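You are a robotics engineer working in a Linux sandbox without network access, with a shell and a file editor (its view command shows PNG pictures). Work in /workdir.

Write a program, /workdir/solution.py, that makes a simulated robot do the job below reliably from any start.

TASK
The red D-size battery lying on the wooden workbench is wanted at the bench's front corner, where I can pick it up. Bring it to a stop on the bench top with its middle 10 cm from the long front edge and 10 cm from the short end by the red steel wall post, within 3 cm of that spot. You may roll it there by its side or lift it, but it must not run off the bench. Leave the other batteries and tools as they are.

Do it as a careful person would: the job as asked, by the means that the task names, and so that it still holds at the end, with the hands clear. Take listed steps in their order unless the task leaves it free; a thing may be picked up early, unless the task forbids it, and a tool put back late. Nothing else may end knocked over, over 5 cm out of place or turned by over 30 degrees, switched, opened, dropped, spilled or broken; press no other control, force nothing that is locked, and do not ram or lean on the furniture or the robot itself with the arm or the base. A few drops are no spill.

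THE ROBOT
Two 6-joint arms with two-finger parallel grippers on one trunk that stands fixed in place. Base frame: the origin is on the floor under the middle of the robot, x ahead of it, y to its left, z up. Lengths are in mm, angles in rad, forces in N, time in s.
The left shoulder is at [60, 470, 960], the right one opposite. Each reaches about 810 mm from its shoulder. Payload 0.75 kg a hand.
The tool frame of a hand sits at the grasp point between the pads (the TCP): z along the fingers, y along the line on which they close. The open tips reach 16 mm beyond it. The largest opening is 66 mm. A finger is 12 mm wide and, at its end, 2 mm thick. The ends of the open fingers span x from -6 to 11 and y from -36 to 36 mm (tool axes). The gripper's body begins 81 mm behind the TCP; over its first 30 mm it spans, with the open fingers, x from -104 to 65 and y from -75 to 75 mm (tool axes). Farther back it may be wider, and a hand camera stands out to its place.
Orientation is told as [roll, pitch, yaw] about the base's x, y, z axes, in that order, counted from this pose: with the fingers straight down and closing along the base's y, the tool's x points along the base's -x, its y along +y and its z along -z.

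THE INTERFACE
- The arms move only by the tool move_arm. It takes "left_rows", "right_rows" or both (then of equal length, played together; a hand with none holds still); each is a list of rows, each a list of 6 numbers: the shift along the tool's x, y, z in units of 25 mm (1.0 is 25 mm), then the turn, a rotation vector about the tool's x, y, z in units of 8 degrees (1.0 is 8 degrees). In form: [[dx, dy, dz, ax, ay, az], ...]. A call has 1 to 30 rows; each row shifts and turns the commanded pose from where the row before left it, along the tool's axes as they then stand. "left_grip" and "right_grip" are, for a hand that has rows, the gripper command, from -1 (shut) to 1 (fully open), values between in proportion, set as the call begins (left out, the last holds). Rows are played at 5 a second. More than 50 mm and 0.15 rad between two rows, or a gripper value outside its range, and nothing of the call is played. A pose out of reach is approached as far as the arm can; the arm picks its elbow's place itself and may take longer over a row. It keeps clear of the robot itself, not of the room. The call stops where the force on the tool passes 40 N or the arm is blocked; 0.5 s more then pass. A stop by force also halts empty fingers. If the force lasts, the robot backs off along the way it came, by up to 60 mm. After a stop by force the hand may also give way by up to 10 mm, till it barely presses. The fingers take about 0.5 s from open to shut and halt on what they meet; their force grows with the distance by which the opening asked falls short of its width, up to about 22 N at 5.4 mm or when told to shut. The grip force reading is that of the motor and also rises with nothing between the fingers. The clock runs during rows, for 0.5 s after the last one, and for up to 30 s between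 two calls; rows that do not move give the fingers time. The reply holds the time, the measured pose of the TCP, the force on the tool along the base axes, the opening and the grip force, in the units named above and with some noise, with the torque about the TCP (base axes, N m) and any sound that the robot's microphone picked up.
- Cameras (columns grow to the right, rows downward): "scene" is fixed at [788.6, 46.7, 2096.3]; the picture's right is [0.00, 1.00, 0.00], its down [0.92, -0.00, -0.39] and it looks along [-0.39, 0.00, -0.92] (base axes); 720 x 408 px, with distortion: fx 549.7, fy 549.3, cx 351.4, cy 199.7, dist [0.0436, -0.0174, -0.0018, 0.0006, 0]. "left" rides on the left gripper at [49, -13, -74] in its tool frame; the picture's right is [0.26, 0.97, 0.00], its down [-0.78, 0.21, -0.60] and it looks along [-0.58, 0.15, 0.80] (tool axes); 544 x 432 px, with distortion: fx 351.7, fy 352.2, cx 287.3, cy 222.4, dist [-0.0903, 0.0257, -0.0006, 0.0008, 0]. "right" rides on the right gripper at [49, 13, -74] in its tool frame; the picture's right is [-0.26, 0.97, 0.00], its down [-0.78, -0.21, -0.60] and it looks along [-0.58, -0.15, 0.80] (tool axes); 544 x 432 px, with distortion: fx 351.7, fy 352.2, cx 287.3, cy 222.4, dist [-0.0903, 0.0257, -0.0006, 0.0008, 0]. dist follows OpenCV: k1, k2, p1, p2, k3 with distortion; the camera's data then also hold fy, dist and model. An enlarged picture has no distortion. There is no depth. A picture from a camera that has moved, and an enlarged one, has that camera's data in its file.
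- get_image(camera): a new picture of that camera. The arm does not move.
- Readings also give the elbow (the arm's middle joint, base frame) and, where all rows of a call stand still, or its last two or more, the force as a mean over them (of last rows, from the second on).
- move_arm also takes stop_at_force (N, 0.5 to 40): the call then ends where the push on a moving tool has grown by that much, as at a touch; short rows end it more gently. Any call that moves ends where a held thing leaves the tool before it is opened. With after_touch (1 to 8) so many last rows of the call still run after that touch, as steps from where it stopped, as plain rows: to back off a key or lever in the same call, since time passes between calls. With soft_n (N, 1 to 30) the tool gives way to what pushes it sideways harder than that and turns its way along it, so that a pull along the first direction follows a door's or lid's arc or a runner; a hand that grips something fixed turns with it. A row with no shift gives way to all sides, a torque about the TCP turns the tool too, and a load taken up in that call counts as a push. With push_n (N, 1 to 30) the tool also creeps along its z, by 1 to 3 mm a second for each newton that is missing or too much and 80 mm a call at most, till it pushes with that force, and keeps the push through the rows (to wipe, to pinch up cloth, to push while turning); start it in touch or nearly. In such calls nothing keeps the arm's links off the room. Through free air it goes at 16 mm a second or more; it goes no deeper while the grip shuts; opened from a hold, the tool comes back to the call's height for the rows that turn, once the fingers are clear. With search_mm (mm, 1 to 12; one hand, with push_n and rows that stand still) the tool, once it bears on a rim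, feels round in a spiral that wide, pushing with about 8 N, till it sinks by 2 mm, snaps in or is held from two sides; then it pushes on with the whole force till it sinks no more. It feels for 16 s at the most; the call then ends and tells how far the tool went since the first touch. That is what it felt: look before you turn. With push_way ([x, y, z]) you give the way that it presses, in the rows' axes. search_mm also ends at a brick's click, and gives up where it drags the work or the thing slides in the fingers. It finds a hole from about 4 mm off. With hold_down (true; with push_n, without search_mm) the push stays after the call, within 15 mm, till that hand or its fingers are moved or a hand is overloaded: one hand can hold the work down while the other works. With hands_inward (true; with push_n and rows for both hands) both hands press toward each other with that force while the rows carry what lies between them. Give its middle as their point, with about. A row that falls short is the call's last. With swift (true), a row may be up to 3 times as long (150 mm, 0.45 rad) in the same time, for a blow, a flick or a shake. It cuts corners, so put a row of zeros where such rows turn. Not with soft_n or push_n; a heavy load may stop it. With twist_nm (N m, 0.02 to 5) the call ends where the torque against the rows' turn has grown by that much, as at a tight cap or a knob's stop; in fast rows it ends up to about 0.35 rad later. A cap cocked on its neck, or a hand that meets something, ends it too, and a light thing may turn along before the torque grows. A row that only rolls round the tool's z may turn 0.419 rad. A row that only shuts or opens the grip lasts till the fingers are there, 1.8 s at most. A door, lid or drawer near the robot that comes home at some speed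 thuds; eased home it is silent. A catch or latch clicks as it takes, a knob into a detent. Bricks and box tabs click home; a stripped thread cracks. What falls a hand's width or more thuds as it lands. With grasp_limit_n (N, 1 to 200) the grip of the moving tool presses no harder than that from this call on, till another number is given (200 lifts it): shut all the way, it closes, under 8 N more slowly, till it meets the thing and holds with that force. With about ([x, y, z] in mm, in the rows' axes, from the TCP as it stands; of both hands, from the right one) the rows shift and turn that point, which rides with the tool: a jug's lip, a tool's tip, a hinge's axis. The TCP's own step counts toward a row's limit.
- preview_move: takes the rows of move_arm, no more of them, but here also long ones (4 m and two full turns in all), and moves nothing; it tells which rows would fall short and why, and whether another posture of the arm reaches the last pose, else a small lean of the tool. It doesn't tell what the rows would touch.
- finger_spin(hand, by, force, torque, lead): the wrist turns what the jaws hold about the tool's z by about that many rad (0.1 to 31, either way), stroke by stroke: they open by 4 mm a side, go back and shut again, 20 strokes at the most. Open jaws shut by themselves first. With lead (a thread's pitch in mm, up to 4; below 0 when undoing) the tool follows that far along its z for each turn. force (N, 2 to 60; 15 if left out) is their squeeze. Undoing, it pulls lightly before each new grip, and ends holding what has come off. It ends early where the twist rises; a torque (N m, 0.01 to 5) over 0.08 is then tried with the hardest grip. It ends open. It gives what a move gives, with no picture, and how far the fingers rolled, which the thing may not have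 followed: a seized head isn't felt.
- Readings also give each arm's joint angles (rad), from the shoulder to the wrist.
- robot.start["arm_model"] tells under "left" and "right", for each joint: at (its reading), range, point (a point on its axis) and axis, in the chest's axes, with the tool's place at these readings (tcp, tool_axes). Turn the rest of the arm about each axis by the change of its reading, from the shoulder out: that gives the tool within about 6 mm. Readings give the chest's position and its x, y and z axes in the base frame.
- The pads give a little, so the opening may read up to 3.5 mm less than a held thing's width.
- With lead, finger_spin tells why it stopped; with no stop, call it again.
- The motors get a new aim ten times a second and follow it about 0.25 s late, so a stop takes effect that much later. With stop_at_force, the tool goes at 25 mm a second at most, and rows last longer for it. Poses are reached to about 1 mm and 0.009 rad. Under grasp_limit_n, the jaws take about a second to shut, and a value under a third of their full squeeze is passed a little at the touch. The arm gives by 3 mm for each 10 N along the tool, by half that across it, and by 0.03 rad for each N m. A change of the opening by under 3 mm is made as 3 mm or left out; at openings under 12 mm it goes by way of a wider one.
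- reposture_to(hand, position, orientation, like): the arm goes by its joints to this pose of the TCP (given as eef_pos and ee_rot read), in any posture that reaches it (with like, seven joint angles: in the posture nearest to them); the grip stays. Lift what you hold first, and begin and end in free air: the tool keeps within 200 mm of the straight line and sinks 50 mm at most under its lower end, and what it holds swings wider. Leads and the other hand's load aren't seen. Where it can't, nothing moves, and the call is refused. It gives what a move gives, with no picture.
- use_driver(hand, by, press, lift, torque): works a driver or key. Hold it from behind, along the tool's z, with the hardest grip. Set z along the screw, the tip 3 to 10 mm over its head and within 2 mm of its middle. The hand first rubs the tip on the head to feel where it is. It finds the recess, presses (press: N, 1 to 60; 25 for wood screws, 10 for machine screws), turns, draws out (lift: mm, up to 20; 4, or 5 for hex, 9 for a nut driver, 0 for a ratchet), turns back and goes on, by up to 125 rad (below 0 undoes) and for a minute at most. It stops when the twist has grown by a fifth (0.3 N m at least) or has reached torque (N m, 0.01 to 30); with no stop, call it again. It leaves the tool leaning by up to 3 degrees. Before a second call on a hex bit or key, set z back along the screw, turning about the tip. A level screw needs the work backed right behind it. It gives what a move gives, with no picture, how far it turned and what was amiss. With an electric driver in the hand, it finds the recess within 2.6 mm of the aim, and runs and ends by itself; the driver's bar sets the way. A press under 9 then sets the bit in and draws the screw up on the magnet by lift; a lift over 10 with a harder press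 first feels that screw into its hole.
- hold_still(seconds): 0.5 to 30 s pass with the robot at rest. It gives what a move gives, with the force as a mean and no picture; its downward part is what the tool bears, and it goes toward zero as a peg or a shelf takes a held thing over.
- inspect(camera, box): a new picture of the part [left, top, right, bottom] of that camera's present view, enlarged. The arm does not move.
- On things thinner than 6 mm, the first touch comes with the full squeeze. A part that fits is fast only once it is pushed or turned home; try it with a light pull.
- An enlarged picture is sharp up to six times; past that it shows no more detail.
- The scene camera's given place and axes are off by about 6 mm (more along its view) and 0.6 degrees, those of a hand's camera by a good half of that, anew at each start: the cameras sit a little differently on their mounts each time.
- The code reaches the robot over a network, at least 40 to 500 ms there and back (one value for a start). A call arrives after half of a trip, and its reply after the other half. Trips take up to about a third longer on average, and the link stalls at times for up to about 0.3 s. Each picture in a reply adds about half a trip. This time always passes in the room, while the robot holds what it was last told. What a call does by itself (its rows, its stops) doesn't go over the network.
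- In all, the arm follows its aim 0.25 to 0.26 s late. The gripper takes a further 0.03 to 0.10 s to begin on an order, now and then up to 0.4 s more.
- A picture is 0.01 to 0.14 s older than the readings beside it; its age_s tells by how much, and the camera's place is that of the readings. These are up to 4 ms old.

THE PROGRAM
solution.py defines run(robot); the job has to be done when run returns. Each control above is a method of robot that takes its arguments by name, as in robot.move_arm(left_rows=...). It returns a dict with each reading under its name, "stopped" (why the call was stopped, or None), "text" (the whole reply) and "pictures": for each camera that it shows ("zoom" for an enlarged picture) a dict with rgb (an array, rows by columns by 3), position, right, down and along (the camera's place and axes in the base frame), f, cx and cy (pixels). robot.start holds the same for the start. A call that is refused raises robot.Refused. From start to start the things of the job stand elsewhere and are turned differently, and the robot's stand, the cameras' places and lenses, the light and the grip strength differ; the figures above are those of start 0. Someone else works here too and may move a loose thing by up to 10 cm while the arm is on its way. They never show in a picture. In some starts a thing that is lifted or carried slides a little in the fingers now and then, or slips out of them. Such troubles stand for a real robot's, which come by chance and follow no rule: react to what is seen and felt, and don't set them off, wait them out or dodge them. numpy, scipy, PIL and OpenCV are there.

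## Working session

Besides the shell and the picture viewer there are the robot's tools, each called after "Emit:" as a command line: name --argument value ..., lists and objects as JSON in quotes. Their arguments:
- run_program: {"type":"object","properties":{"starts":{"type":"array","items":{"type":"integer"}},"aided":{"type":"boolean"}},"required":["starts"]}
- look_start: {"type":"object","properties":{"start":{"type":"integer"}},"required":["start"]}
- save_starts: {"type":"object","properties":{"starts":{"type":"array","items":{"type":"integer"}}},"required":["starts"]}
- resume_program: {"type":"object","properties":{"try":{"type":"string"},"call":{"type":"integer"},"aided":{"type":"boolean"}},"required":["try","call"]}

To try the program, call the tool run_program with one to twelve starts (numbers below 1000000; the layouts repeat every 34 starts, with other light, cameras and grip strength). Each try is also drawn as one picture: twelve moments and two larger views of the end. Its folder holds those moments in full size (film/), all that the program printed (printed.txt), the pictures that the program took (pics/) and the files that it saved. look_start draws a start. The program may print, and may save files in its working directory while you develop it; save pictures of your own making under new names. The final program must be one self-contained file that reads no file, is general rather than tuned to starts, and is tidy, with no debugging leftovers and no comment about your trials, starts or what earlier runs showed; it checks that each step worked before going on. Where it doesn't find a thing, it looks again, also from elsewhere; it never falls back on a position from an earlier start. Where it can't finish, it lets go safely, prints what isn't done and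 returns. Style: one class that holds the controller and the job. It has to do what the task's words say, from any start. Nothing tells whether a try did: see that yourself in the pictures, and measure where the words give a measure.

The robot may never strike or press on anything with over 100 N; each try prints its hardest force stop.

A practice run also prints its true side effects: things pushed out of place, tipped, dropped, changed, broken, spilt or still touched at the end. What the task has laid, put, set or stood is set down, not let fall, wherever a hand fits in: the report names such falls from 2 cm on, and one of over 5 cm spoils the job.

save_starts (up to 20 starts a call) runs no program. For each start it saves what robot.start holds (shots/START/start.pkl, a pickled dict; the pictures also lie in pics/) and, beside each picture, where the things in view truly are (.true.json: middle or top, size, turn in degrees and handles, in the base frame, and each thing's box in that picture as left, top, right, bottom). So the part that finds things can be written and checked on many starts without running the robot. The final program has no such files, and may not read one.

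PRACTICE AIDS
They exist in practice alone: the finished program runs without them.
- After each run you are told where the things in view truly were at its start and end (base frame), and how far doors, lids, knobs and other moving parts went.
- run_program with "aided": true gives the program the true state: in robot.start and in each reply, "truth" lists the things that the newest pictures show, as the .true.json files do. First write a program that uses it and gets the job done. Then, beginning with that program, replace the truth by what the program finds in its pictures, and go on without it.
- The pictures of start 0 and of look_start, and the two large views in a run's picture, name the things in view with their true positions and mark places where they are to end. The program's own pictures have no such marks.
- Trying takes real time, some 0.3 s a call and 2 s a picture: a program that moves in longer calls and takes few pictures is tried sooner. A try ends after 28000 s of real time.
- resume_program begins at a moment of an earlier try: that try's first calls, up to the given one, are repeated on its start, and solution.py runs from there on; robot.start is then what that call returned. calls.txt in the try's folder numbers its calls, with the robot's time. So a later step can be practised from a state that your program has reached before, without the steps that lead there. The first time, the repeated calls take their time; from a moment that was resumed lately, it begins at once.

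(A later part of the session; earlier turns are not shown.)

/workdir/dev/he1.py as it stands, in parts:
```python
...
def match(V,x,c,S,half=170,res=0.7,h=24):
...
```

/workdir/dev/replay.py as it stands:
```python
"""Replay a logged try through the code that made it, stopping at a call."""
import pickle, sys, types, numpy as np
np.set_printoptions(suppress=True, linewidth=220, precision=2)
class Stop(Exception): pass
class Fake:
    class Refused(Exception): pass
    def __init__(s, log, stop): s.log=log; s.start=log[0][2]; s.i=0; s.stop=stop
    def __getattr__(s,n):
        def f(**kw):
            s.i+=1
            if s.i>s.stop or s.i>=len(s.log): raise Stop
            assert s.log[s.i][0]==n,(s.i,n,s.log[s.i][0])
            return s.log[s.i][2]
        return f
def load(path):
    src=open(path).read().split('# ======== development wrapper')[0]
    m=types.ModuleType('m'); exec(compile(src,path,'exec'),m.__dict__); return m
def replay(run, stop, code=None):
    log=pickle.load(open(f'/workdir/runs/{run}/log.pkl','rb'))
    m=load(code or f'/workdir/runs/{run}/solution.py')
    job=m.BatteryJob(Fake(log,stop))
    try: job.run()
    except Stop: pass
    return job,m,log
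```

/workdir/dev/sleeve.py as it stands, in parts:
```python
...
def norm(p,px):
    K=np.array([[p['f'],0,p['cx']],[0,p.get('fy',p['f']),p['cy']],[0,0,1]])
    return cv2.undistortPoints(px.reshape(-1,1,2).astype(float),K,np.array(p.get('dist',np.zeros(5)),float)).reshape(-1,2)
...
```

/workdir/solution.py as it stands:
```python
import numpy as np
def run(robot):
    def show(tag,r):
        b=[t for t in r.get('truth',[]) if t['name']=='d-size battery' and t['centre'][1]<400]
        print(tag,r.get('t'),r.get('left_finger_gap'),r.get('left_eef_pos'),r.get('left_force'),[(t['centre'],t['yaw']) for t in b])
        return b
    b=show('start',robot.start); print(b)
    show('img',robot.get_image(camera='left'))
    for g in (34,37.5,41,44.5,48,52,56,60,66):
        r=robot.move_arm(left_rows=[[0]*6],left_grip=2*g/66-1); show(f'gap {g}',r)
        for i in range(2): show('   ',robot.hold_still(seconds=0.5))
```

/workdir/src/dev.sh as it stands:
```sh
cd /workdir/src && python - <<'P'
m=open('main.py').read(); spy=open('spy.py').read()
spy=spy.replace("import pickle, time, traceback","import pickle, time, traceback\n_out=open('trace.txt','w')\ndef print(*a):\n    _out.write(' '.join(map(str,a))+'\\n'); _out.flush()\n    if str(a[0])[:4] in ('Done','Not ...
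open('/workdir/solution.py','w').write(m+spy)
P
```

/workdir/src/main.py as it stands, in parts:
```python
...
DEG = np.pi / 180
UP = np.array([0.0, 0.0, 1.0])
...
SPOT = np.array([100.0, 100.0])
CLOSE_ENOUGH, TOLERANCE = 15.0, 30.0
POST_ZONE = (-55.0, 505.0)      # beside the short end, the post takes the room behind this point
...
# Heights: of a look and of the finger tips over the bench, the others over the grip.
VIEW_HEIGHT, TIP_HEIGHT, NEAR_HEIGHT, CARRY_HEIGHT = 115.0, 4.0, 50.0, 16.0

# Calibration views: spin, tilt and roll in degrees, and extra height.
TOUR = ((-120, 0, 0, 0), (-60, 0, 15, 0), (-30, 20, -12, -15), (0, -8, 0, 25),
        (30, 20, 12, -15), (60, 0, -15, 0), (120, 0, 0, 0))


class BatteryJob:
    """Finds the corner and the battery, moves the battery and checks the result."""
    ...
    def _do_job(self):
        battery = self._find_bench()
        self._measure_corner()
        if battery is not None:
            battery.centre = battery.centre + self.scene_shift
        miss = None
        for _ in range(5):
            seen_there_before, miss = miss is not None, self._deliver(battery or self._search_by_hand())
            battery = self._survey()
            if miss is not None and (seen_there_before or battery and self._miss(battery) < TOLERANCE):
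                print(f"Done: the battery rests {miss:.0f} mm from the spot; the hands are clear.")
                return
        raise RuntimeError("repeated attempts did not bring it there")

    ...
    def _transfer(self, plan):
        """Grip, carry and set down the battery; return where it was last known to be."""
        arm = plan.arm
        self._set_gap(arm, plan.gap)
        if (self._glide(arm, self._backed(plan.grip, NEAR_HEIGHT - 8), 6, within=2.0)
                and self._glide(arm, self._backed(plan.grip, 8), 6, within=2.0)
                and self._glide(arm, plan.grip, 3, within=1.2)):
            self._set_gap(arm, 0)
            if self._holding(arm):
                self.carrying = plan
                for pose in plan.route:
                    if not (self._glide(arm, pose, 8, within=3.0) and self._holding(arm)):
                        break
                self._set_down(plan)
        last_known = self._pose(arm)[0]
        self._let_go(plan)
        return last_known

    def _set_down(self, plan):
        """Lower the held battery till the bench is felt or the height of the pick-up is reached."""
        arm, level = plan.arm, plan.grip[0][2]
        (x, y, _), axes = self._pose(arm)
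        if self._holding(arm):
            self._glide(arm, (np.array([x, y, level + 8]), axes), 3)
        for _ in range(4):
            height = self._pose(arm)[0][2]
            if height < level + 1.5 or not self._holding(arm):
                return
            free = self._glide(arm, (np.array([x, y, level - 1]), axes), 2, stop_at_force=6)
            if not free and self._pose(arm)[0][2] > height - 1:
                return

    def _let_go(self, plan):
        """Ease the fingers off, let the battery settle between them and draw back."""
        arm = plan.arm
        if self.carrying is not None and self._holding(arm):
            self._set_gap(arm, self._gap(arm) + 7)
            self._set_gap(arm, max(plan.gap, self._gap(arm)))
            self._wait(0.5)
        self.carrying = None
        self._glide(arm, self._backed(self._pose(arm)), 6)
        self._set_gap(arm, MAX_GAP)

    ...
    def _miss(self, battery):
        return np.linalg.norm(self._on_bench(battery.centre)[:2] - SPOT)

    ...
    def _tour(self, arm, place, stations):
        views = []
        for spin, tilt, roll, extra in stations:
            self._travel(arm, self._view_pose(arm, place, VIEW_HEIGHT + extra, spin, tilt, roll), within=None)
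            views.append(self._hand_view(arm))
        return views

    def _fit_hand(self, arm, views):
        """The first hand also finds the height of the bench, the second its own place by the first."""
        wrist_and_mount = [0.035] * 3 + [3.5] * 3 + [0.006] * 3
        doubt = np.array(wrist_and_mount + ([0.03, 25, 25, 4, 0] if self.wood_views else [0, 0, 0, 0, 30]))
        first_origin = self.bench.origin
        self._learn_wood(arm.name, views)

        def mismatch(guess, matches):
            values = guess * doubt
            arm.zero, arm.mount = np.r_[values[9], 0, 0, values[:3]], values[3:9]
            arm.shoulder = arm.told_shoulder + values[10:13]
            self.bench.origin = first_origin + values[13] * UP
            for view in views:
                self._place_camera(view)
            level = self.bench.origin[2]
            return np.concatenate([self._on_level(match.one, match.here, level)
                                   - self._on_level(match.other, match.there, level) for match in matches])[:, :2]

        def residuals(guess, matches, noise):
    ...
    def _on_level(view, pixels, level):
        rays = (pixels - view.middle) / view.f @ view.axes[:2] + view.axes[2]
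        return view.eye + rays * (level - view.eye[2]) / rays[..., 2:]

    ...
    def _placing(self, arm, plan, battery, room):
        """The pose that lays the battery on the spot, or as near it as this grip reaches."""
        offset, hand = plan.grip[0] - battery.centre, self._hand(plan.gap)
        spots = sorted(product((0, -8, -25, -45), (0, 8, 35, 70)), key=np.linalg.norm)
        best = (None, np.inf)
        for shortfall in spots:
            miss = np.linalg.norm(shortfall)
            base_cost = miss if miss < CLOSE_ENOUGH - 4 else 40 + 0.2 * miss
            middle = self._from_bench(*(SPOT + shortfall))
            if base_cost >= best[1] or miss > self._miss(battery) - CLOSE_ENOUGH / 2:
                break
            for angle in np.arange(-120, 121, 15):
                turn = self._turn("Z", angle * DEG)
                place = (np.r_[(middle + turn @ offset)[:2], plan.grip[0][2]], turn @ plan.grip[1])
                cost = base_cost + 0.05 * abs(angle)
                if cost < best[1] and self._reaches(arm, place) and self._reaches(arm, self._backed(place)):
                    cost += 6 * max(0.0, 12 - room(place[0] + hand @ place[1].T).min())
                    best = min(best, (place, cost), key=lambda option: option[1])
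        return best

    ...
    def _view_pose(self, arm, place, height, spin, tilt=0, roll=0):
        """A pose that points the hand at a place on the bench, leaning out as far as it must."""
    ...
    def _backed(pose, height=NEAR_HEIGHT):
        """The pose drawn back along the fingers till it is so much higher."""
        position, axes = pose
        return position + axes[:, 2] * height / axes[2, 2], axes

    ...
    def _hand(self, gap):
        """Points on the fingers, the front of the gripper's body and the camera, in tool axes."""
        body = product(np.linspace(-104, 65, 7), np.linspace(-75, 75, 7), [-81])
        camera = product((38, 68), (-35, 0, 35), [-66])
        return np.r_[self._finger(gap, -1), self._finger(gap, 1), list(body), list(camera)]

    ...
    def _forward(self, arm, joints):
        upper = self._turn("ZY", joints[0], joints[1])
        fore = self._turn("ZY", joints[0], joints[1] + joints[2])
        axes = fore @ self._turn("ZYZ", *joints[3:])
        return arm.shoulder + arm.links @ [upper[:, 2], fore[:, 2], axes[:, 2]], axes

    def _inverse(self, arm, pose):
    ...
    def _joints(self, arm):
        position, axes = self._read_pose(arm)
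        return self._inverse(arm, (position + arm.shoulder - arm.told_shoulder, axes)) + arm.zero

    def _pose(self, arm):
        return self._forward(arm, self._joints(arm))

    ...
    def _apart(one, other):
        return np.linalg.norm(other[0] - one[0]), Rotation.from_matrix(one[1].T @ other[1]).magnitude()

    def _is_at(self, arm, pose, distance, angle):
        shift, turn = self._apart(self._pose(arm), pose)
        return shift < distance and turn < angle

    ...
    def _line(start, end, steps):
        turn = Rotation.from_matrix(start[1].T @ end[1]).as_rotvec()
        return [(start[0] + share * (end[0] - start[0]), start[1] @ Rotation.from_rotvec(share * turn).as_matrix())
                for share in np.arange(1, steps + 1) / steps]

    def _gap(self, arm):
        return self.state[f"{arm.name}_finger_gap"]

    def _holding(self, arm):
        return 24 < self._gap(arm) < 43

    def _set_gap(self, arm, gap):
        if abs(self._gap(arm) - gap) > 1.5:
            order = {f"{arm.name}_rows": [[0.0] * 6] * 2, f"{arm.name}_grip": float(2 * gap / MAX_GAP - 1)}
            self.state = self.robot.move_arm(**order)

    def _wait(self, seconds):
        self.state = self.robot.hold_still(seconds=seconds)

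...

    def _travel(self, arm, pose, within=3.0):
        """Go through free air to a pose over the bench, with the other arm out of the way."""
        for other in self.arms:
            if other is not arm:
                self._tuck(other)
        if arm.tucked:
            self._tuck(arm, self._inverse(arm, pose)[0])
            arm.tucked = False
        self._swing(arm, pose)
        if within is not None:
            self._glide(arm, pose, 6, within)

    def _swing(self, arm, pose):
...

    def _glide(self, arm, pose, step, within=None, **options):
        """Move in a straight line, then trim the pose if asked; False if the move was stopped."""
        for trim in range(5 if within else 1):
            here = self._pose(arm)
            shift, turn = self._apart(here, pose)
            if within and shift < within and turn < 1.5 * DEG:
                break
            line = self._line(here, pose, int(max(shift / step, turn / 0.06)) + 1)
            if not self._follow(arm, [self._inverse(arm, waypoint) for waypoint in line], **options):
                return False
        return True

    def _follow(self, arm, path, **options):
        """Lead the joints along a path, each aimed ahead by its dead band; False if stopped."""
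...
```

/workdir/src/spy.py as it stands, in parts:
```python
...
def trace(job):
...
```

```bash
cd /workdir/dev && cat > t_trim.py <<'P'
from replay import *
import sys
run=sys.argv[1]; a,b=int(sys.argv[2]),int(sys.argv[3])
log=pickle.load(open(f'/workdir/runs/{run}/log.pkl','rb'))
m=load(f'/workdir/runs/{run}/solution.py')
J=m.BatteryJob(Fake(log,b)); f=J._follow
def g(arm,path,**o):
    q0=J._joints(arm); s0=arm.slack.copy(); r=f(arm,path,**o); i=J.robot.i
    if i>=a:
        q=J._joints(arm)
        print(i,len(path),'want',np.degrees(path[-1]-q0),'err',np.degrees(q-path[-1]),'slack',np.degrees(s0)[[0,1,2,4]],np.degrees(arm.slack)[[0,1,2,4]],'xyz',J._forward(arm,q)[0]-J._forward(arm,path[-1])[0],J.state[arm.name+'_force'])
    return r
J._follow=g
try: J.run()
except Stop: pass
P
python t_trim.py 008_start5 27 52; python t_trim.py 008_start0 41 77
```

```text
27 30 want [ -1.08   4.54  -7.31   0.18 -12.75 121.11] err [-0.09  0.06  0.71  0.24 -0.42 -0.21] slack [-0.11  1.03  0.54 -0.23] [-0.11 -1.03  0.54 -0.23] xyz [-0.1  -0.2  -4.48] [21.6, 21.5, 9.0]
29 9 want [ -0.04  11.53 -13.73   0.71   6.89  -5.14] err [-0.01 -0.23 -0.45 -0.17  0.15  0.62] slack [-0.11 -1.03  0.54 -0.23] [-0.11  1.03 -0.54  0.23] xyz [ 0.73 -0.27  4.74] [-17.8, -17.2, -6.8]
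30 1 want [ 0.01  0.23  0.45  0.17 -0.15 -0.62] err [ 0.    0.4   0.11 -0.12 -0.05 -0.  ] slack [-0.11  1.03 -0.54  0.23] [ 0.01  1.03  0.54 -0.23] xyz [ 0.43 -0.17 -4.64] [7.7, 7.4, 7.4]
31 1 want [-0.   -0.4  -0.11  0.12  0.05  0.  ] err [-0.01  0.49 -1.13 -0.04  0.7  -0.27] slack [ 0.01  1.03  0.54 -0.23] [-0.   -1.03 -0.54  0.23] xyz [0.53 0.23 1.05] [-1.2, -2.3, -8.8]
33 2 want [-0.   -0.54  2.77  0.03 -2.3   0.31] err [-0.02 -0.15  0.54  0.07 -0.31 -0.27] slack [-0.   -1.03 -0.54  0.23] [-0.03 -1.03  0.54 -0.23] xyz [-0.26 -0.25 -1.35] [25.6, 25.0, 8.0]
34 6 want [ 0.08  0.73  4.95 -0.07 -5.76  0.23] err [ 0.07 -0.54  0.59  0.1  -0.55 -0.22] slack [-0.03 -1.03  0.54 -0.23] [ 0.11  1.03  0.54 -0.23] xyz [-0.64  0.79  2.44] [5.5, 3.8, 5.9]
35 1 want [-0.07  0.54 -0.59 -0.1   0.55  0.22] err [ 0.04  0.19 -0.54  0.1   0.42  0.17] slack [ 0.11  1.03  0.54 -0.23] [-0.11  1.03 -0.54  0.23] xyz [-0.44  0.69  0.95] [-14.2, -13.3, -2.3]
36 4 want [-0.03  0.12  1.49 -0.1  -1.69 -0.18] err [-0.01  0.1   0.06  0.01  0.14  0.29] slack [-0.11  1.03 -0.54  0.23] [-0.11  1.03  0.54 -0.23] xyz [-0.46 -0.49 -1.45] [4.3, 4.7, 6.6]
37 1 want [ 0.01 -0.1  -0.06 -0.01 -0.14 -0.29] err [-0.09  0.12  0.51  0.1  -0.32  0.07] slack [-0.11  1.03  0.54 -0.23] [-0.06  0.03 -0.03 -0.23] xyz [ 0.04 -0.79 -3.95] [-8.9, -8.8, -5.5]
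38 2 want [ 0.09 -0.12 -0.51 -0.1   0.32 -0.07] err [ 0.08 -0.03 -0.23  0.06  0.16 -0.14] slack [-0.06  0.03 -0.03 -0.23] [ 0.11 -1.03 -0.54  0.23] xyz [-0.55  0.81  1.55] [2.8, 2.8, -5.6]
39 1 want [-0.08  0.03  0.23 -0.06 -0.16  0.14] err [ 0.1  -0.14 -0.02 -0.39  0.03  0.15] slack [ 0.11 -1.03 -0.54  0.23] [-0.11 -0.75  0.54 -0.23] xyz [ 0.25 -0.29  1.55] [20.1, 20.4, 6.1]
40 1 want [-0.1   0.14  0.02  0.39 -0.03 -0.15] err [-0.02 -0.21  1.13  0.12 -0.96  0.07] slack [-0.11 -0.75  0.54 -0.23] [-0.11  0.7   0.54 -0.23] xyz [-0.36  0.01 -3.85] [-6.1, -4.3, 0.9]
42 3 want [ 0.18  0.77 -5.26 -0.03  4.53  0.07] err [ 0.03  0.12 -1.11 -0.09  0.77  0.07] slack [-0.11  0.7   0.54 -0.23] [ 0.11  1.03 -0.54  0.23] xyz [0.35 0.31 4.74] [-23.2, -24.2, -9.9]
43 1 want [-0.03 -0.12  1.11  0.09 -0.77 -0.07] err [ 0.    0.36 -0.86  0.    0.68  0.04] slack [ 0.11  1.03 -0.54  0.23] [-0.11 -0.19  0.54 -0.23] xyz [0.05 0.11 0.85] [13.6, 13.3, 5.8]
44 7 want [  0.21 -14.8   26.45  -0.01 -11.84  -0.  ] err [-0.07  0.38  0.11  0.05 -0.02 -0.33] slack [-0.11 -0.19  0.54 -0.23] [ 0.11 -1.03  0.54 -0.23] xyz [ 0.12 -0.58 -4.24] [19.9, 18.3, 2.6]
45 1 want [ 0.07 -0.38 -0.11 -0.05  0.02  0.33] err [ 0.03 -0.26  0.27  0.1  -0.5  -0.24] slack [ 0.11 -1.03  0.54 -0.23] [ 0.11 -1.03 -0.54 -0.01] xyz [0.02 0.93 1.24] [6.1, 4.1, -5.2]
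46 7 want [  0.23 -10.14  16.56  -0.12  -5.93   0.41] err [ 0.13 -0.18  0.35  0.08 -0.16  0.34] slack [ 0.11 -1.03 -0.54 -0.01] [ 0.11 -1.03  0.54 -0.23] xyz [-1.7   0.24 -0.35] [16.4, 14.6, 1.4]
47 3 want [ 0.    0.3   1.02  0.01 -1.32 -0.02] err [ 0.01 -0.34  0.25  0.02 -0.25 -0.01] slack [ 0.11 -1.03  0.54 -0.23] [ 0.11  1.03  0.54 -0.23] xyz [-0.31 -0.09  1.64] [3.2, 2.6, 4.9]
48 6 want [-0.01  0.74  0.89 -0.01 -1.29 -0.02] err [-0.   -0.23  0.11  0.01  0.07 -0.01] slack [ 0.11  1.03  0.54 -0.23] [ 0.02  1.03  0.54 -0.23] xyz [-0.51 -0.49  1.35] [1.9, 2.8, 5.3]
52 9 want [-0.11 -3.42 -4.49 -0.03  7.91  0.04] err [-0.06  0.22 -0.52 -0.    0.3  -0.02] slack [ 0.02  1.03  0.54 -0.23] [-0.11 -1.03 -0.54  0.23] xyz [1.2  0.48 1.  ] [-0.6, 0.2, -8.9]
41 31 want [ 24.08  -1.99   2.07   2.3   -0.74 120.45] err [ 0.   -0.2  -0.05 -0.27 -0.16 -0.09] slack [-0.11  1.03  0.54 -0.23] [ 0.11  1.03 -0.06  0.01] xyz [-0.16 -0.95  2.57] [-17.7, 10.2, -8.8]
43 26 want [ 11.42  10.74  -7.39 -27.22   4.93  67.09] err [ 0.12  0.42 -1.37  0.5   0.59 -0.31] slack [ 0.11  1.03 -0.06  0.01] [ 0.11  1.03 -0.54  0.23] xyz [2.89 1.73 2.62] [-18.9, 7.2, -4.3]
44 1 want [-0.12 -0.42  1.37 -0.5  -0.59  0.31] err [ 0.13  0.29  0.01 -0.13  0.24  0.1 ] slack [ 0.11  1.03 -0.54  0.23] [-0.11 -1.03  0.54 -0.23] xyz [-0.14  0.93 -2.93] [26.0, -8.7, 5.3]
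45 1 want [-0.13 -0.29 -0.01  0.13 -0.24 -0.1 ] err [-0.09  0.22  0.57 -0.08 -0.4   0.11] slack [-0.11 -1.03  0.54 -0.23] [-0.11 -1.03  0.46 -0.23] xyz [-0.52 -0.97 -5.24] [26.5, -10.0, 4.3]
46 1 want [ 0.09 -0.22 -0.57  0.08  0.4  -0.11] err [ 0.03 -0.43 -0.01 -0.15 -0.01  0.14] slack [-0.11 -1.03  0.46 -0.23] [ 0.11 -1.03 -0.54  0.23] xyz [-0.27 -0.05  4.68] [15.2, -6.9, -0.8]
47 1 want [-0.03  0.43  0.01  0.15  0.01 -0.14] err [-0.02 -0.3  -0.02 -0.19 -0.03  0.06] slack [ 0.11 -1.03 -0.54  0.23] [-0.11  1.03 -0.41  0.23] xyz [-0.37 -0.65  3.48] [-24.6, 11.7, -7.1]
48 1 want [ 0.02  0.3   0.02  0.19  0.03 -0.06] err [-0.03  0.03 -0.25  0.04  0.06  0.01] slack [-0.11  1.03 -0.41  0.23] [ 0.04  1.03 -0.17  0.23] xyz [ 0.33 -0.36  1.06] [-4.8, 2.4, 3.4]
50 2 want [-0.42  0.53  0.78 -0.1  -1.04  0.46] err [-0.07  0.28 -0.24  0.17  0.4  -0.26] slack [ 0.04  1.03 -0.17  0.23] [-0.11  1.03  0.54 -0.23] xyz [-0.74 -0.05 -1.95] [2.6, -0.3, 5.7]
51 1 want [ 0.07 -0.28  0.24 -0.17 -0.4   0.26] err [ 0.07  0.27 -0.04  0.13  0.3  -0.06] slack [-0.11  1.03  0.54 -0.23] [ 0.11 -1.03  0.54 -0.23] xyz [-0.23  1.15 -2.85] [2.2, -0.9, -3.2]
52 1 want [-0.07 -0.27  0.04 -0.13 -0.3   0.06] err [ 0.08 -0.13  0.82 -0.12 -0.82  0.39] slack [ 0.11 -1.03  0.54 -0.23] [-0.11 -1.03  0.54 -0.23] xyz [ 0.8   0.38 -2.83] [6.3, -3.0, -4.8]
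53 1 want [-0.08  0.13 -0.82  0.12  0.82 -0.39] err [ 0.03 -0.08 -0.94 -0.15  0.55  0.1 ] slack [-0.11 -1.03  0.54 -0.23] [-0.11  0.23 -0.54  0.23] xyz [ 0.42 -0.51  6.18] [-14.0, 5.8, -6.7]
54 2 want [-0.03  0.08  0.94  0.15 -0.55 -0.1 ] err [-0.01 -0.06  0.61 -0.02 -0.29 -0.02] slack [-0.11  0.23 -0.54  0.23] [-0.11  0.99  0.54 -0.23] xyz [-0.71  0.16 -2.74] [6.7, -1.6, 5.9]
55 7 want [-1.87  2.48  1.51 -0.03 -4.6   0.46] err [-0.18 -0.13  0.06  0.17 -0.01 -0.56] slack [-0.11  0.99  0.54 -0.23] [-0.11  1.03  0.54 -0.23] xyz [-0.93 -1.05  0.71] [0.1, 0.8, 5.3]
56 4 want [-0.26  0.83  0.19 -0.19 -1.03  0.62] err [-0.01  0.21  0.2   0.23 -0.12  0.1 ] slack [-0.11  1.03  0.54 -0.23] [-0.11  1.03  0.54 -0.23] xyz [-0.05  0.68 -3.71] [-15.4, 8.0, -0.9]
57 2 want [ 0.01 -0.21 -0.2  -0.23  0.12 -0.1 ] err [-0.01  0.2  -0.9   0.09  0.1  -0.05] slack [-0.11  1.03  0.54 -0.23] [ 0.02 -1.03 -0.54  0.23] xyz [ 2.31 -0.88  3.12] [-1.9, 0.9, -7.5]
58 2 want [ 0.01 -0.2   0.9  -0.09 -0.1   0.05] err [ 0.1   0.2   0.42 -0.31 -0.13  0.42] slack [ 0.02 -1.03 -0.54  0.23] [ 0.11 -1.03  0.54 -0.23] xyz [-0.62  0.49 -4.07] [28.7, -12.6, 2.1]
59 2 want [-0.1  -0.2  -0.42  0.31  0.13 -0.42] err [ 0.    0.23 -0.83 -0.    0.54 -0.17] slack [ 0.11 -1.03  0.54 -0.23] [-0.11 -1.03 -0.54  0.23] xyz [ 0.61 -0.5   2.22] [0.9, 0.7, -7.7]
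60 1 want [-0.   -0.23  0.83  0.   -0.54  0.17] err [ 0.02 -0.23  0.96 -0.17 -0.43  0.3 ] slack [-0.11 -1.03 -0.54  0.23] [-0.11 -1.03  0.54 -0.23] xyz [-1.52  0.49 -2.78] [28.0, -12.1, 1.1]
62 3 want [-0.    0.24 -4.27  0.51  3.42 -1.74] err [-0.05 -0.27 -0.65  0.3   0.29 -0.33] slack [-0.11 -1.03  0.54 -0.23] [-0.11  1.03 -0.54  0.23] xyz [ 0.83 -0.02  6.  ] [-24.4, 11.3, -7.5]
63 1 want [ 0.05  0.27  0.65 -0.3  -0.29  0.33] err [-0.05 -0.04 -0.04  0.29  0.29 -0.32] slack [-0.11  1.03 -0.54  0.23] [ 0.11  1.03  0.54 -0.23] xyz [-0.74  0.65 -0.  ] [2.8, -1.6, 5.1]
64 17 want [-13.49  -5.28   9.63   2.55 -10.06 -10.45] err [ 0.    0.44  0.8  -0.19 -0.63  0.62] slack [ 0.11  1.03  0.54 -0.23] [-0.11 -1.03  0.54 -0.23] xyz [-0.57  0.21 -8.8 ] [25.0, -17.2, 0.3]
65 2 want [-0.   -0.44 -0.8   0.19  0.63 -0.62] err [-0.03  0.34 -1.19  0.23  0.62 -0.07] slack [-0.11 -1.03  0.54 -0.23] [-0.11 -1.03 -0.54  0.23] xyz [ 1.53 -1.07  3.09] [3.0, -1.5, -8.8]
66 1 want [ 0.03 -0.34  1.19 -0.23 -0.62  0.07] err [ 0.04 -0.37  1.04  0.09 -0.36 -0.06] slack [-0.11 -1.03 -0.54  0.23] [ 0.11 -1.03  0.54 -0.23] xyz [-1.31  2.11 -2.52] [23.0, -18.6, 0.9]
67 1 want [-0.04  0.37 -1.04 -0.09  0.36  0.06] err [-0.02 -0.42 -0.2   0.05 -0.1  -0.13] slack [ 0.11 -1.03  0.54 -0.23] [-0.11  1.03 -0.54  0.23] xyz [ 0.66 -0.55  5.6 ] [-17.1, 13.0, -6.8]
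68 1 want [ 0.02  0.42  0.2  -0.05  0.1   0.13] err [-0.03  0.18 -0.15  0.06  0.62 -0.29] slack [-0.11  1.03 -0.54  0.23] [0.1  1.03 0.54 0.23] xyz [-1.55  0.59 -1.6 ] [-14.9, 10.7, -3.0]
69 17 want [-13.64   3.5   -6.45   5.33  -3.   -14.66] err [-0.14 -0.27 -0.33  0.46 -0.45  0.23] slack [0.1  1.03 0.54 0.23] [-0.11  1.03 -0.54  0.23] xyz [ 1.4  -1.71  5.22] [-17.5, 22.6, -6.1]
70 1 want [ 0.14  0.27  0.33 -0.46  0.45 -0.23] err [-0.11  0.04  0.38  0.24 -0.07 -0.15] slack [-0.11  1.03 -0.54  0.23] [0.11 1.03 0.54 0.23] xyz [-0.99  0.54 -3.07] [1.1, -1.6, 4.0]
71 1 want [ 0.11 -0.04 -0.38 -0.24  0.07  0.15] err [-0.08  0.12 -0.6   0.08  0.47 -0.26] slack [0.11 1.03 0.54 0.23] [ 0.11  0.65 -0.54  0.23] xyz [-0.51 -0.74  1.96] [-15.1, 17.6, -7.8]
72 4 want [ 0.    0.05  1.81 -0.28 -1.76  0.67] err [ 0.07 -0.02  0.33  0.03 -0.35 -0.07] slack [ 0.11  0.65 -0.54  0.23] [ 0.11  1.03  0.54 -0.23] xyz [ 0.82  0.51 -1.55] [1.8, -1.7, 5.3]
73 4 want [-0.07  0.14  1.17 -0.29 -1.18  0.67] err [-0.08  0.15  0.15  0.17 -0.13 -0.05] slack [ 0.11  1.03  0.54 -0.23] [-0.11  1.03  0.54 -0.23] xyz [-0.41 -0.08 -2.57] [3.1, -4.0, 4.0]
77 10 want [ 1.86 -6.82  2.6  -0.11  4.6   0.39] err [ 0.21  0.27 -0.04 -0.43  0.46  0.39] slack [-0.11  1.03  0.54 -0.23] [ 0.11 -1.03  0.54  0.23] xyz [-0.08  1.18 -2.69] [6.0, -7.3, -4.8]
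```

```bash
cd /workdir/dev && python - <<'P'
import pickle,numpy as np,json,glob
np.set_printoptions(suppress=True,precision=0,linewidth=200)
C=pickle.load(open('corners.pkl','rb'))
print(type(C), C[0] if isinstance(C,(list,dict)) else '')
for s in range(34):
    T={}
    for f in glob.glob(f'../shots/{s}/pics/*.true.json'):
        j=json.load(open(f))
        items=j if isinstance(j,list) else j.get('things',j)
        for t in items: T.setdefault(t['name'],t)
    print(s,{k[:14]:(np.array(t.get('centre',t.get('top')))[:2].tolist(),t.get('yaw')) for k,t in T.items() if k in('nailing block','battery tester','battery tray','main bench top','flat battery tub') or 'goal' in k})
P
```

```text
<class 'dict'> (array([269., -51.]), np.float64(-0.7853981633974483), array([568., 152., 946.]), -88.0)
0 {'battery tester': ([684.0, 91.0], -45.0)}
1 {'battery tester': ([572.0, -22.0], -45.0)}
2 {'battery tester': ([470.0, 375.0], 0.0), 'battery tray': ([408.0, 583.0], -90.0), 'flat battery t': ([410.0, 740.0], -90.0), 'nailing block': ([730.0, 520.0], 0.0)}
3 {'battery tester': ([588.0, -6.0], -45.0)}
4 {'battery tester': ([520.0, 368.0], 0.0), 'battery tray': ([458.0, 576.0], -90.0), 'flat battery t': ([460.0, 733.0], -90.0)}
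5 {'battery tester': ([643.0, -22.0], -45.0)}
6 {'battery tester': ([584.0, -10.0], -45.0)}
7 {'battery tester': ([597.0, 3.0], -45.0)}
8 {'battery tester': ([642.0, -23.0], -45.0)}
9 {'battery tester': ([471.0, 470.0], 0.0)}
10 {'battery tester': ([562.0, -32.0], -45.0)}
11 {'battery tester': ([665.0, 0.0], -45.0)}
12 {'battery tester': ([470.0, 378.0], 0.0), 'battery tray': ([408.0, 586.0], -90.0)}
13 {'battery tester': ([682.0, -17.0], -45.0)}
14 {'battery tester': ([636.0, -29.0], -45.0)}
15 {}
16 {'battery tester': ([636.0, -29.0], -45.0)}
17 {}
18 {}
19 {'battery tester': ([629.0, 35.0], -45.0)}
20 {'battery tester': ([653.0, 11.0], -45.0)}
21 {'battery tester': ([641.0, -24.0], -45.0)}
22 {'battery tester': ([646.0, 19.0], -45.0)}
23 {'battery tester': ([442.0, 470.0], 0.0), 'battery tray': ([380.0, 678.0], -90.0), 'nailing block': ([730.0, 520.0], 0.0)}
24 {'battery tester': ([595.0, 70.0], -45.0)}
25 {}
26 {}
27 {'battery tester': ([642.0, 48.0], -45.0)}
28 {'battery tester': ([614.0, -50.0], -45.0)}
29 {'battery tester': ([658.0, 6.0], -45.0)}
30 {'battery tester': ([669.0, -4.0], -45.0)}
31 {'battery tester': ([470.0, 369.0], 0.0), 'battery tray': ([408.0, 577.0], -90.0)}
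32 {'battery tester': ([424.0, 470.0], 0.0)}
33 {'battery tester': ([592.0, -2.0], -45.0)}
```

```bash
cd /workdir/dev && python - <<'P'
import pickle,numpy as np
for s in (0,2,5):
    L=pickle.load(open(f'../runs/008_start{s}/log.pkl','rb')); T={}
    for n,k,r in L:
        for t in r.get('truth',[]): T.setdefault(t['name'],t)
    print(s,list(T)); print([t for k,t in T.items() if 'bench' in k])
P
ls ../runs/008_start2/film; python -c "
import cv2,glob
for f in sorted(glob.glob('/workdir/runs/008_start2/film/*')): print(f,cv2.imread(f).shape if f.endswith('png') or f.endswith('jpg') else '')" | tail -4
```

```text
0 ['d-size battery', 'battery tester minus contact', 'battery tester', 'battery tester test button', 'left nail', 'main bench top', 'battery tray', 'middle nail', 'nailing block']
[{'name': 'main bench top', 'top': [1167.0, -389.0, 930.0], 'size': [740.0, 1680.0], 'yaw': -135.0}]
2 ['d-size battery', 'battery tester minus contact', 'battery tester', 'battery tester test button', 'battery tray', 'left nail', 'flat battery tub', 'nailing block']
[]
5 ['d-size battery', 'battery tester minus contact', 'battery tester', 'battery tester test button', 'left nail', 'battery tray', 'nailing block', 'middle nail']
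[]
00_0s.png
01_14s.png
02_22s.png
03_35s.png
04_45s.png
05_59s.png
06_69s.png
07_80s.png
08_87s.png
09_98s.png
10_105s.png
11_107s.png
/workdir/runs/008_start2/film/08_87s.png (400, 640, 3)
/workdir/runs/008_start2/film/09_98s.png (400, 640, 3)
/workdir/runs/008_start2/film/10_105s.png (400, 640, 3)
/workdir/runs/008_start2/film/11_107s.png (400, 640, 3)
```

```bash
cd /workdir/dev && python - <<'P'
import pickle,numpy as np
for s,g in ((0,(403,-49)),(2,(370,200)),(5,(403,-120))):
    L=pickle.load(open(f'../runs/008_start{s}/log.pkl','rb')); T={}
    for n,k,r in L:
        for t in r.get('truth',[]): T.setdefault(t['name'],t)
    a=np.radians(T['battery tester']['yaw']); R=np.array([[np.cos(a),-np.sin(a)],[np.sin(a),np.cos(a)]])
    print(s,{k:((np.array(t.get('centre',t.get('top')))[:2]-g)@R+100).round().tolist() for k,t in T.items() if 'nail' in k or 'top' in k})
P
```

```text
0 {'left nail': [390.0, 420.0], 'main bench top': [881.0, 400.0], 'middle nail': [461.0, 420.0], 'nailing block': [461.0, 420.0]}
2 {'left nail': [390.0, 420.0], 'nailing block': [460.0, 420.0]}
5 {'left nail': [390.0, 420.0], 'nailing block': [460.0, 420.0], 'middle nail': [460.0, 420.0]}
```

```bash
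cd /workdir && cp src/main.py src/main_v1.py && python - <<'P'
p='src/main.py'; s=open(p).read()
def rep(a,b,n=1):
    global s
    assert s.count(a)==n,(a,s.count(a)); s=s.replace(a,b)
rep("VIEW_HEIGHT, TIP_HEIGHT, NEAR_HEIGHT, CARRY_HEIGHT = 115.0, 4.0, 50.0, 16.0","VIEW_HEIGHT, TIP_HEIGHT, NEAR_HEIGHT, CARRY_HEIGHT = 115.0, 5.5, 50.0, 16.0")
rep('''# Calibration views: spin, tilt and roll in degrees, and extra height.
TOUR = ((-120, 0, 0, 0), (-60, 0, 15, 0), (-30, 20, -12, -15), (0, -8, 0, 25),
        (30, 20, 12, -15), (60, 0, -15, 0), (120, 0, 0, 0))
''','''# The fingers open by these steps, so that the battery gathers no speed as it settles.
RELEASE_GAPS = (34.0, 37.5, 41.0, 44.5, 48.0, 52.0)

# Calibration views: spin, tilt and roll in degrees, then the shift in the bench's frame.
TOUR = ((-120, 0, 0, (0, 0, 0)), (-60, 0, 15, (0, 0, 0)), (-30, 20, -12, (0, 0, -15)),
        (0, 0, 0, (45, -25, 0)), (0, -8, 0, (-20, -20, 25)), (0, 0, 0, (-25, 55, 0)),
        (30, 20, 12, (0, 0, -15)), (60, 0, -15, (0, 0, 0)), (120, 0, 0, (0, 0, 0)))
''')
rep('''        for spin, tilt, roll, extra in stations:
            self._travel(arm, self._view_pose(arm, place, VIEW_HEIGHT + extra, spin, tilt, roll), within=None)
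''','''        for spin, tilt, roll, shift in stations:
            aim = place + self.bench.axes @ shift
            self._travel(arm, self._view_pose(arm, aim, VIEW_HEIGHT + shift[2], spin, tilt, roll), within=None)
''')
rep('''        wrist_and_mount = [0.035] * 3 + [3.5] * 3 + [0.006] * 3
        doubt = np.array(wrist_and_mount + ([0.03, 25, 25, 4, 0] if self.wood_views else [0, 0, 0, 0, 30]))
''','''        heading, base, level = (0.03, [25, 25, 4], 0) if self.wood_views else (0, [0, 0, 0], 30)
        doubt = np.r_[heading, 0.003, 0.005, [0.035] * 3, [4.0] * 3, [0.006] * 3, base, level]
''')
rep('''            arm.zero, arm.mount = np.r_[values[9], 0, 0, values[:3]], values[3:9]
            arm.shoulder = arm.told_shoulder + values[10:13]
            self.bench.origin = first_origin + values[13] * UP
''','''            arm.zero, arm.mount = values[:6], values[6:12]
            arm.shoulder = arm.told_shoulder + values[12:15]
            self.bench.origin = first_origin + values[15] * UP
''')
rep('''            level = self.bench.origin[2]
            return np.concatenate([self._on_level(match.one, match.here, level)
                                   - self._on_level(match.other, match.there, level) for match in matches])[:, :2]
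''','''            top = self.bench.origin[2]
            return np.concatenate([self._on_level(match.one, match.here, top)
                                   - self._on_level(match.other, match.there, top) for match in matches])[:, :2]
''')
rep('''        if (self._glide(arm, self._backed(plan.grip, NEAR_HEIGHT - 8), 6, within=2.0)
                and self._glide(arm, self._backed(plan.grip, 8), 6, within=2.0)
                and self._glide(arm, plan.grip, 3, within=1.2)):
            self._set_gap(arm, 0)
            if self._holding(arm):
                self.carrying = plan
                for pose in plan.route:
                    if not (self._glide(arm, pose, 8, within=3.0) and self._holding(arm)):
                        break
''','''        descent = ((NEAR_HEIGHT - 12, 6), (10, 6), (0, 3))
        if all(self._glide(arm, self._backed(plan.grip, height), step, trim=True) for height, step in descent):
            self._set_gap(arm, 0)
            if self._holding(arm):
                self.carrying, plan.level = plan, self._pose(arm)[0][2]
                for pose in plan.route:
                    if not (self._glide(arm, pose, 8, trim=True) and self._holding(arm)):
                        break
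''')
rep('''        arm, level = plan.arm, plan.grip[0][2]
        (x, y, _), axes = self._pose(arm)
        if self._holding(arm):
            self._glide(arm, (np.array([x, y, level + 8]), axes), 3)
        for _ in range(4):
            height = self._pose(arm)[0][2]
            if height < level + 1.5 or not self._holding(arm):
                return
            free = self._glide(arm, (np.array([x, y, level - 1]), axes), 2, stop_at_force=6)
''','''        arm, level = plan.arm, plan.level
        (x, y, _), axes = self._pose(arm)
        if self._holding(arm):
            self._glide(arm, (np.array([x, y, level + 8]), axes), 3)
        for _ in range(4):
            height = self._pose(arm)[0][2]
            if height < level + 0.5 or not self._holding(arm):
                return
            free = self._glide(arm, (np.array([x, y, level - 2.5]), axes), 2, stop_at_force=6)
''')
rep('''            self._set_gap(arm, self._gap(arm) + 7)
            self._set_gap(arm, max(plan.gap, self._gap(arm)))
            self._wait(0.5)
''','''            for gap in RELEASE_GAPS + (plan.gap,):
                self._set_gap(arm, max(gap, self._gap(arm)))
            self._wait(0.5)
''')
rep("offset, hand = plan.grip[0] - battery.centre, self._hand(plan.gap)","offset, hand = plan.grip[0] - battery.centre, self._hand(max(plan.gap, RELEASE_GAPS[-1]))")
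rep("if base_cost >= best[1] or miss > self._miss(battery) - CLOSE_ENOUGH / 2:","if base_cost >= best[1] or miss > max(0.0, self._miss(battery) - CLOSE_ENOUGH / 2):")
rep("self._miss(battery) < TOLERANCE):","self._miss(battery) < CLOSE_FROM_AFAR):")
rep("CLOSE_ENOUGH, TOLERANCE = 15.0, 30.0","CLOSE_ENOUGH, CLOSE_FROM_AFAR = 15.0, 22.0      # as a hand's camera and the scene camera see it")
s=s.replace("within=None)\n","trim=False)\n")
rep("def _travel(self, arm, pose, within=3.0):","def _travel(self, arm, pose, trim=True):")
rep('''        if within is not None:
            self._glide(arm, pose, 6, within)
''','''        if trim and not self._is_at(arm, pose, 8, 3 * DEG):
            self._glide(arm, pose, 6)
''')
rep('''    def _glide(self, arm, pose, step, within=None, **options):
        """Move in a straight line, then trim the pose if asked; False if the move was stopped."""
        for trim in range(5 if within else 1):
            here = self._pose(arm)
            shift, turn = self._apart(here, pose)
            if within and shift < within and turn < 1.5 * DEG:
                break
            line = self._line(here, pose, int(max(shift / step, turn / 0.06)) + 1)
            if not self._follow(arm, [self._inverse(arm, waypoint) for waypoint in line], **options):
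                return False
        return True
''','''    def _glide(self, arm, pose, step, trim=False, **options):
        """Move in a straight line, then trim the pose if asked; False if the move was stopped."""
        for _ in range(4 if trim else 1):
            here = self._pose(arm)
            shift, turn = self._apart(here, pose)
            line = self._line(here, pose, int(max(shift / step, turn / 0.06)) + 1)
            if not self._follow(arm, [self._inverse(arm, waypoint) for waypoint in line], **options):
                return False
            error = self._pose(arm)[0] - pose[0]
            if np.hypot(*error[:2]) < 2.5 and abs(error[2]) < 4.0:
                break
        return True
''')
open(p,'w').write(s)
P
grep -n "within" src/main.py; sh src/dev.sh
cat > dev/score.py <<'P'
import pickle,numpy as np,sys,glob,re,os
np.set_printoptions(suppress=True,precision=0,linewidth=200)
for d in sorted(sum((glob.glob(f'/workdir/runs/{a}*') for a in sys.argv[1:]),[]),key=lambda d:(d.split('/')[-1][:3],int(d.split('start')[-1]))):
    if not os.path.exists(d+'/log.pkl'): print(d,'no log'); continue
    L=pickle.load(open(d+'/log.pkl','rb')); T={}; B=[]
    for i,(n,k,r) in enumerate(L):
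        for t in r.get('truth',[]):
            T.setdefault(t['name'],t)
    yaw=T.get('battery tester',T.get('nailing block',{'yaw':-45}))['yaw']
    a=np.radians(yaw); R=np.array([[np.cos(a),-np.sin(a)],[np.sin(a),np.cos(a)]]); corner=None
    for k,uv in (('nailing block',(460,420)),('left nail',(390,420)),('main bench top',(880,400))):
        if k in T and corner is None: corner=np.array(T[k].get('centre',T[k].get('top')))[:2]-R@uv
    if corner is None: corner=pickle.load(open('/workdir/dev/corners.pkl','rb'))[int(d.split('start')[-1])%34][0]; note='~'
    else: note=''
    tester=T.get('battery tester')
    tray=np.array(T['battery tray']['centre'][:2]) if 'battery tray' in T else np.array([9e9,9e9])
    for i,(n,k,r) in enumerate(L):
        for t in r.get('truth',[]):
            if t['name']=='d-size battery' and np.linalg.norm(np.array(t['centre'][:2])-tray)>62: B.append((i,np.r_[(np.array(t['centre'][:2])-corner)@R,t['centre'][2]-946.5],t['yaw']-yaw))
    tr=open(d+'/trace.txt').read()
    grips=len(re.findall(r'_set_gap 0 ->',tr)); cal=re.findall(r'_fit_hand (\w+) (\w+)',tr)
    jumps=[(b[0],round(float(np.linalg.norm(b[1]-a[1])))) for a,b in zip(B,B[1:]) if np.linalg.norm(b[1]-a[1])>3]
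    print(d.split('/')[-1],'yaw',yaw,'from',B[0][1][:2],int(B[0][2]%360),'to',note,B[-1][1][:2],'MISS %.0f'%np.linalg.norm(B[-1][1][:2]-100),'grips',grips,[c[0][0]+c[1][0] for c in cal],'calls',len(L),'stops',tr.count('!!'),'|',tr.strip().split('\n')[-1][:60])
P
python dev/score.py 008
```

```text
008_start0 yaw -45.0 from [ 74. 359.] 317 to  [101. 100.] MISS 2 grips 1 ['rT', 'lT'] calls 85 stops 0 | Done: the battery rests 4 mm from the spot; the hands are cl
008_start2 yaw 0.0 from [139. 165.] 63 to  [111.  91.] MISS 14 grips 1 ['lT'] calls 47 stops 1 | Done: the battery rests 14 mm from the spot; the hands are c
008_start5 yaw -45.0 from [108. 198.] 275 to  [109. 100.] MISS 9 grips 1 ['rT'] calls 59 stops 0 | Done: the battery rests 6 mm from the spot; the hands are cl
```

Emit:
run_program --starts '[1,2,3,13,17,23]' --aided true

```text
start 1: the program ran to its end; ended at 291 s after 124 calls; force stops 2, the hardest at 40 N; side effects: none; picture: runs/010_start1/film.png
truly, at the start (base frame, mm): d-size battery middle [493.0, 69.0, 946.0], turned 73.0 degrees; battery tester minus contact middle [529.0, -10.0, 957.0], slid to -0.0 (shut 0.0, open 8.0); battery tester middle [572.0, -22.0, 948.0], turned -45.0 degrees; battery tester test button middle [630.0, -37.0, 967.0], slid to -0.0 (shut 0.0, open 4.0)
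truly, at the end (base frame, mm): d-size battery middle [371.0, -85.0, 946.0], turned 87.0 degrees
truly, parts that move: battery tester minus contact slides from 0 (shut) to 8 (open) mm: -0 at the start, -0 to -0 on the way, -0 at the end; battery tester test button slides from 0 (shut) to 4 (open) mm: -0 at the start, -0 to -0 on the way, -0 at the end; left nail slides from 0 (shut) to 26 (open) mm: 0 at the start, 0 to 0 on the way, 0 at the end; middle nail slides from 0 (shut) to 26 (open) mm: 0 at the start, 0 to 0 on the way, 0 at the end
Done: the battery rests 1 mm from the spot; the hands are clear.

start 2: the program ran to its end; ended at 114 s after 54 calls; force stops 0; side effects: none; picture: runs/010_start2/film.png
truly, at the start (base frame, mm): d-size battery middle [409.0, 265.0, 946.0], turned 63.0 degrees; battery tester minus contact middle [431.0, 353.0, 957.0], slid to -0.0 (shut 0.0, open 8.0); battery tester middle [470.0, 375.0, 948.0], turned 0.0 degrees; d-size battery middle [370.0, 551.0, 950.0], turned 0.0 degrees; battery tester test button middle [522.0, 405.0, 967.0], slid to -0.0 (shut 0.0, open 4.0); d-size battery middle [370.0, 606.0, 950.0], turned 0.0 degrees; battery tray middle [408.0, 583.0, 937.0], turned -90.0 degrees; d-size battery middle [445.0, 606.0, 950.0], turned 0.0 degrees; left nail middle [660.0, 520.0, 1001.0], slid to 0.0 (shut 0.0, open 26.0); flat battery tub middle [410.0, 740.0, 955.0], turned -90.0 degrees; nailing block middle [730.0, 520.0, 962.0], turned 0.0 degrees
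truly, at the end (base frame, mm): d-size battery middle [374.0, 200.0, 946.0], turned 63.0 degrees; battery tester minus contact middle [431.0, 353.0, 957.0], slid to -0.0 (shut 0.0, open 8.0); d-size battery middle [370.0, 551.0, 950.0], turned 0.0 degrees; battery tester middle [470.0, 375.0, 948.0], turned 0.0 degrees; d-size battery middle [370.0, 606.0, 950.0], turned 0.0 degrees; battery tester test button middle [522.0, 405.0, 967.0], slid to -0.0 (shut 0.0, open 4.0); battery tray middle [408.0, 583.0, 937.0], turned -90.0 degrees; d-size battery middle [445.0, 606.0, 950.0], turned 0.0 degrees
truly, parts that move: battery tester minus contact slides from 0 (shut) to 8 (open) mm: -0 at the start, -0 to -0 on the way, -0 at the end; battery tester test button slides from 0 (shut) to 4 (open) mm: -0 at the start, -0 to -0 on the way, -0 at the end; left nail slides from 0 (shut) to 26 (open) mm: 0 at the start, 0 to 0 on the way, 0 at the end
Done: the battery rests 3 mm from the spot; the hands are clear.

start 3: the program ran to its end; ended at 227 s after 92 calls; force stops 0; side effects: none; picture: runs/010_start3/film.png
truly, at the start (base frame, mm): d-size battery middle [501.0, 105.0, 946.0], turned 91.0 degrees; battery tester minus contact middle [545.0, 6.0, 957.0], slid to -0.0 (shut 0.0, open 8.0); battery tester middle [588.0, -6.0, 948.0], turned -45.0 degrees; battery tester test button middle [646.0, -21.0, 967.0], slid to -0.0 (shut 0.0, open 4.0)
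truly, at the end (base frame, mm): d-size battery middle [368.0, -86.0, 946.0], turned 51.0 degrees
truly, parts that move: battery tester minus contact slides from 0 (shut) to 8 (open) mm: -0 at the start, -0 to -0 on the way, -0 at the end; battery tester test button slides from 0 (shut) to 4 (open) mm: -0 at the start, -0 to -0 on the way, -0 at the end; left nail slides from 0 (shut) to 26 (open) mm: 0 at the start, 0 to 0 on the way, 0 at the end; middle nail slides from 0 (shut) to 26 (open) mm: 0 at the start, 0 to 0 on the way, 0 at the end
Done: the battery rests 5 mm from the spot; the hands are clear.

start 13: the program ran to its end; ended at 168 s after 61 calls; force stops 0; side effects: none; picture: runs/010_start13/film.png
truly, at the start (base frame, mm): d-size battery middle [534.0, -81.0, 946.0], turned 3.0 degrees; battery tester minus contact middle [639.0, -5.0, 957.0], slid to -0.0 (shut 0.0, open 8.0); battery tester middle [682.0, -17.0, 948.0], turned -45.0 degrees
truly, at the end (base frame, mm): d-size battery middle [407.0, -126.0, 946.0], turned 2.0 degrees
truly, parts that move: battery tester minus contact slides from 0 (shut) to 8 (open) mm: -0 at the start, -0 to -0 on the way, -0 at the end; battery tester test button slides from 0 (shut) to 4 (open) mm: -0 at the start, -0 to -0 on the way, -0 at the end; left nail slides from 0 (shut) to 26 (open) mm: 0 at the start, 0 to 0 on the way, 0 at the end; right nail slides from 0 (shut) to 26 (open) mm: 0 at the start, 0 to 0 on the way, 0 at the end; middle nail slides from 0 (shut) to 26 (open) mm: 0 at the start, 0 to 0 on the way, 0 at the end
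Done: the battery rests 4 mm from the spot; the hands are clear.

start 17: the program ran to its end; ended at 158 s after 77 calls; force stops 0; side effects: none; picture: runs/010_start17/film.png
truly, at the start (base frame, mm): d-size battery middle [468.0, -28.0, 946.0], turned -158.0 degrees; battery tester minus contact middle [672.0, 32.0, 957.0], slid to -0.0 (shut 0.0, open 8.0)
truly, at the end (base frame, mm): d-size battery middle [480.0, -126.0, 946.0], turned -157.0 degrees
truly, parts that move: battery tester minus contact slides from 0 (shut) to 8 (open) mm: -0 at the start, -0 to -0 on the way, -0 at the end; battery tester test button slides from 0 (shut) to 4 (open) mm: -0 at the start, -0 to -0 on the way, -0 at the end; left nail slides from 0 (shut) to 26 (open) mm: 0 at the start, 0 to 0 on the way, 0 at the end; middle nail slides from 0 (shut) to 26 (open) mm: 0 at the start, 0 to 0 on the way, 0 at the end
Done: the battery rests 1 mm from the spot; the hands are clear.

start 23: the program ran to its end; ended at 121 s after 55 calls; force stops 0; side effects: none; picture: runs/010_start23/film.png
truly, at the start (base frame, mm): d-size battery middle [328.0, 331.0, 946.0], turned 10.0 degrees; battery tester minus contact middle [403.0, 448.0, 957.0], slid to -0.0 (shut 0.0, open 8.0); battery tester middle [442.0, 470.0, 948.0], turned 0.0 degrees; battery tester test button middle [494.0, 500.0, 967.0], slid to -0.0 (shut 0.0, open 4.0); d-size battery middle [342.0, 646.0, 950.0], turned 0.0 degrees; battery tray middle [380.0, 678.0, 937.0], turned -90.0 degrees; left nail middle [660.0, 520.0, 1001.0], slid to 0.0 (shut 0.0, open 26.0); d-size battery middle [417.0, 701.0, 950.0], turned 0.0 degrees; middle nail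 middle [730.0, 520.0, 1001.0], slid to 0.0 (shut 0.0, open 26.0); nailing block middle [730.0, 520.0, 962.0], turned 0.0 degrees
truly, at the end (base frame, mm): d-size battery middle [373.0, 202.0, 946.0], turned 10.0 degrees; battery tester minus contact middle [403.0, 448.0, 957.0], slid to -0.0 (shut 0.0, open 8.0); battery tester middle [442.0, 470.0, 948.0], turned 0.0 degrees; battery tester test button middle [494.0, 500.0, 967.0], slid to -0.0 (shut 0.0, open 4.0); d-size battery middle [342.0, 646.0, 950.0], turned 0.0 degrees; battery tray middle [380.0, 678.0, 937.0], turned -90.0 degrees
truly, parts that move: battery tester minus contact slides from 0 (shut) to 8 (open) mm: -0 at the start, -0 to -0 on the way, -0 at the end; battery tester test button slides from 0 (shut) to 4 (open) mm: -0 at the start, -0 to -0 on the way, -0 at the end; left nail slides from 0 (shut) to 26 (open) mm: 0 at the start, 0 to 0 on the way, 0 at the end; middle nail slides from 0 (shut) to 26 (open) mm: 0 at the start, 0 to 0 on the way, 0 at the end
Done: the battery rests 1 mm from the spot; the hands are clear.
```

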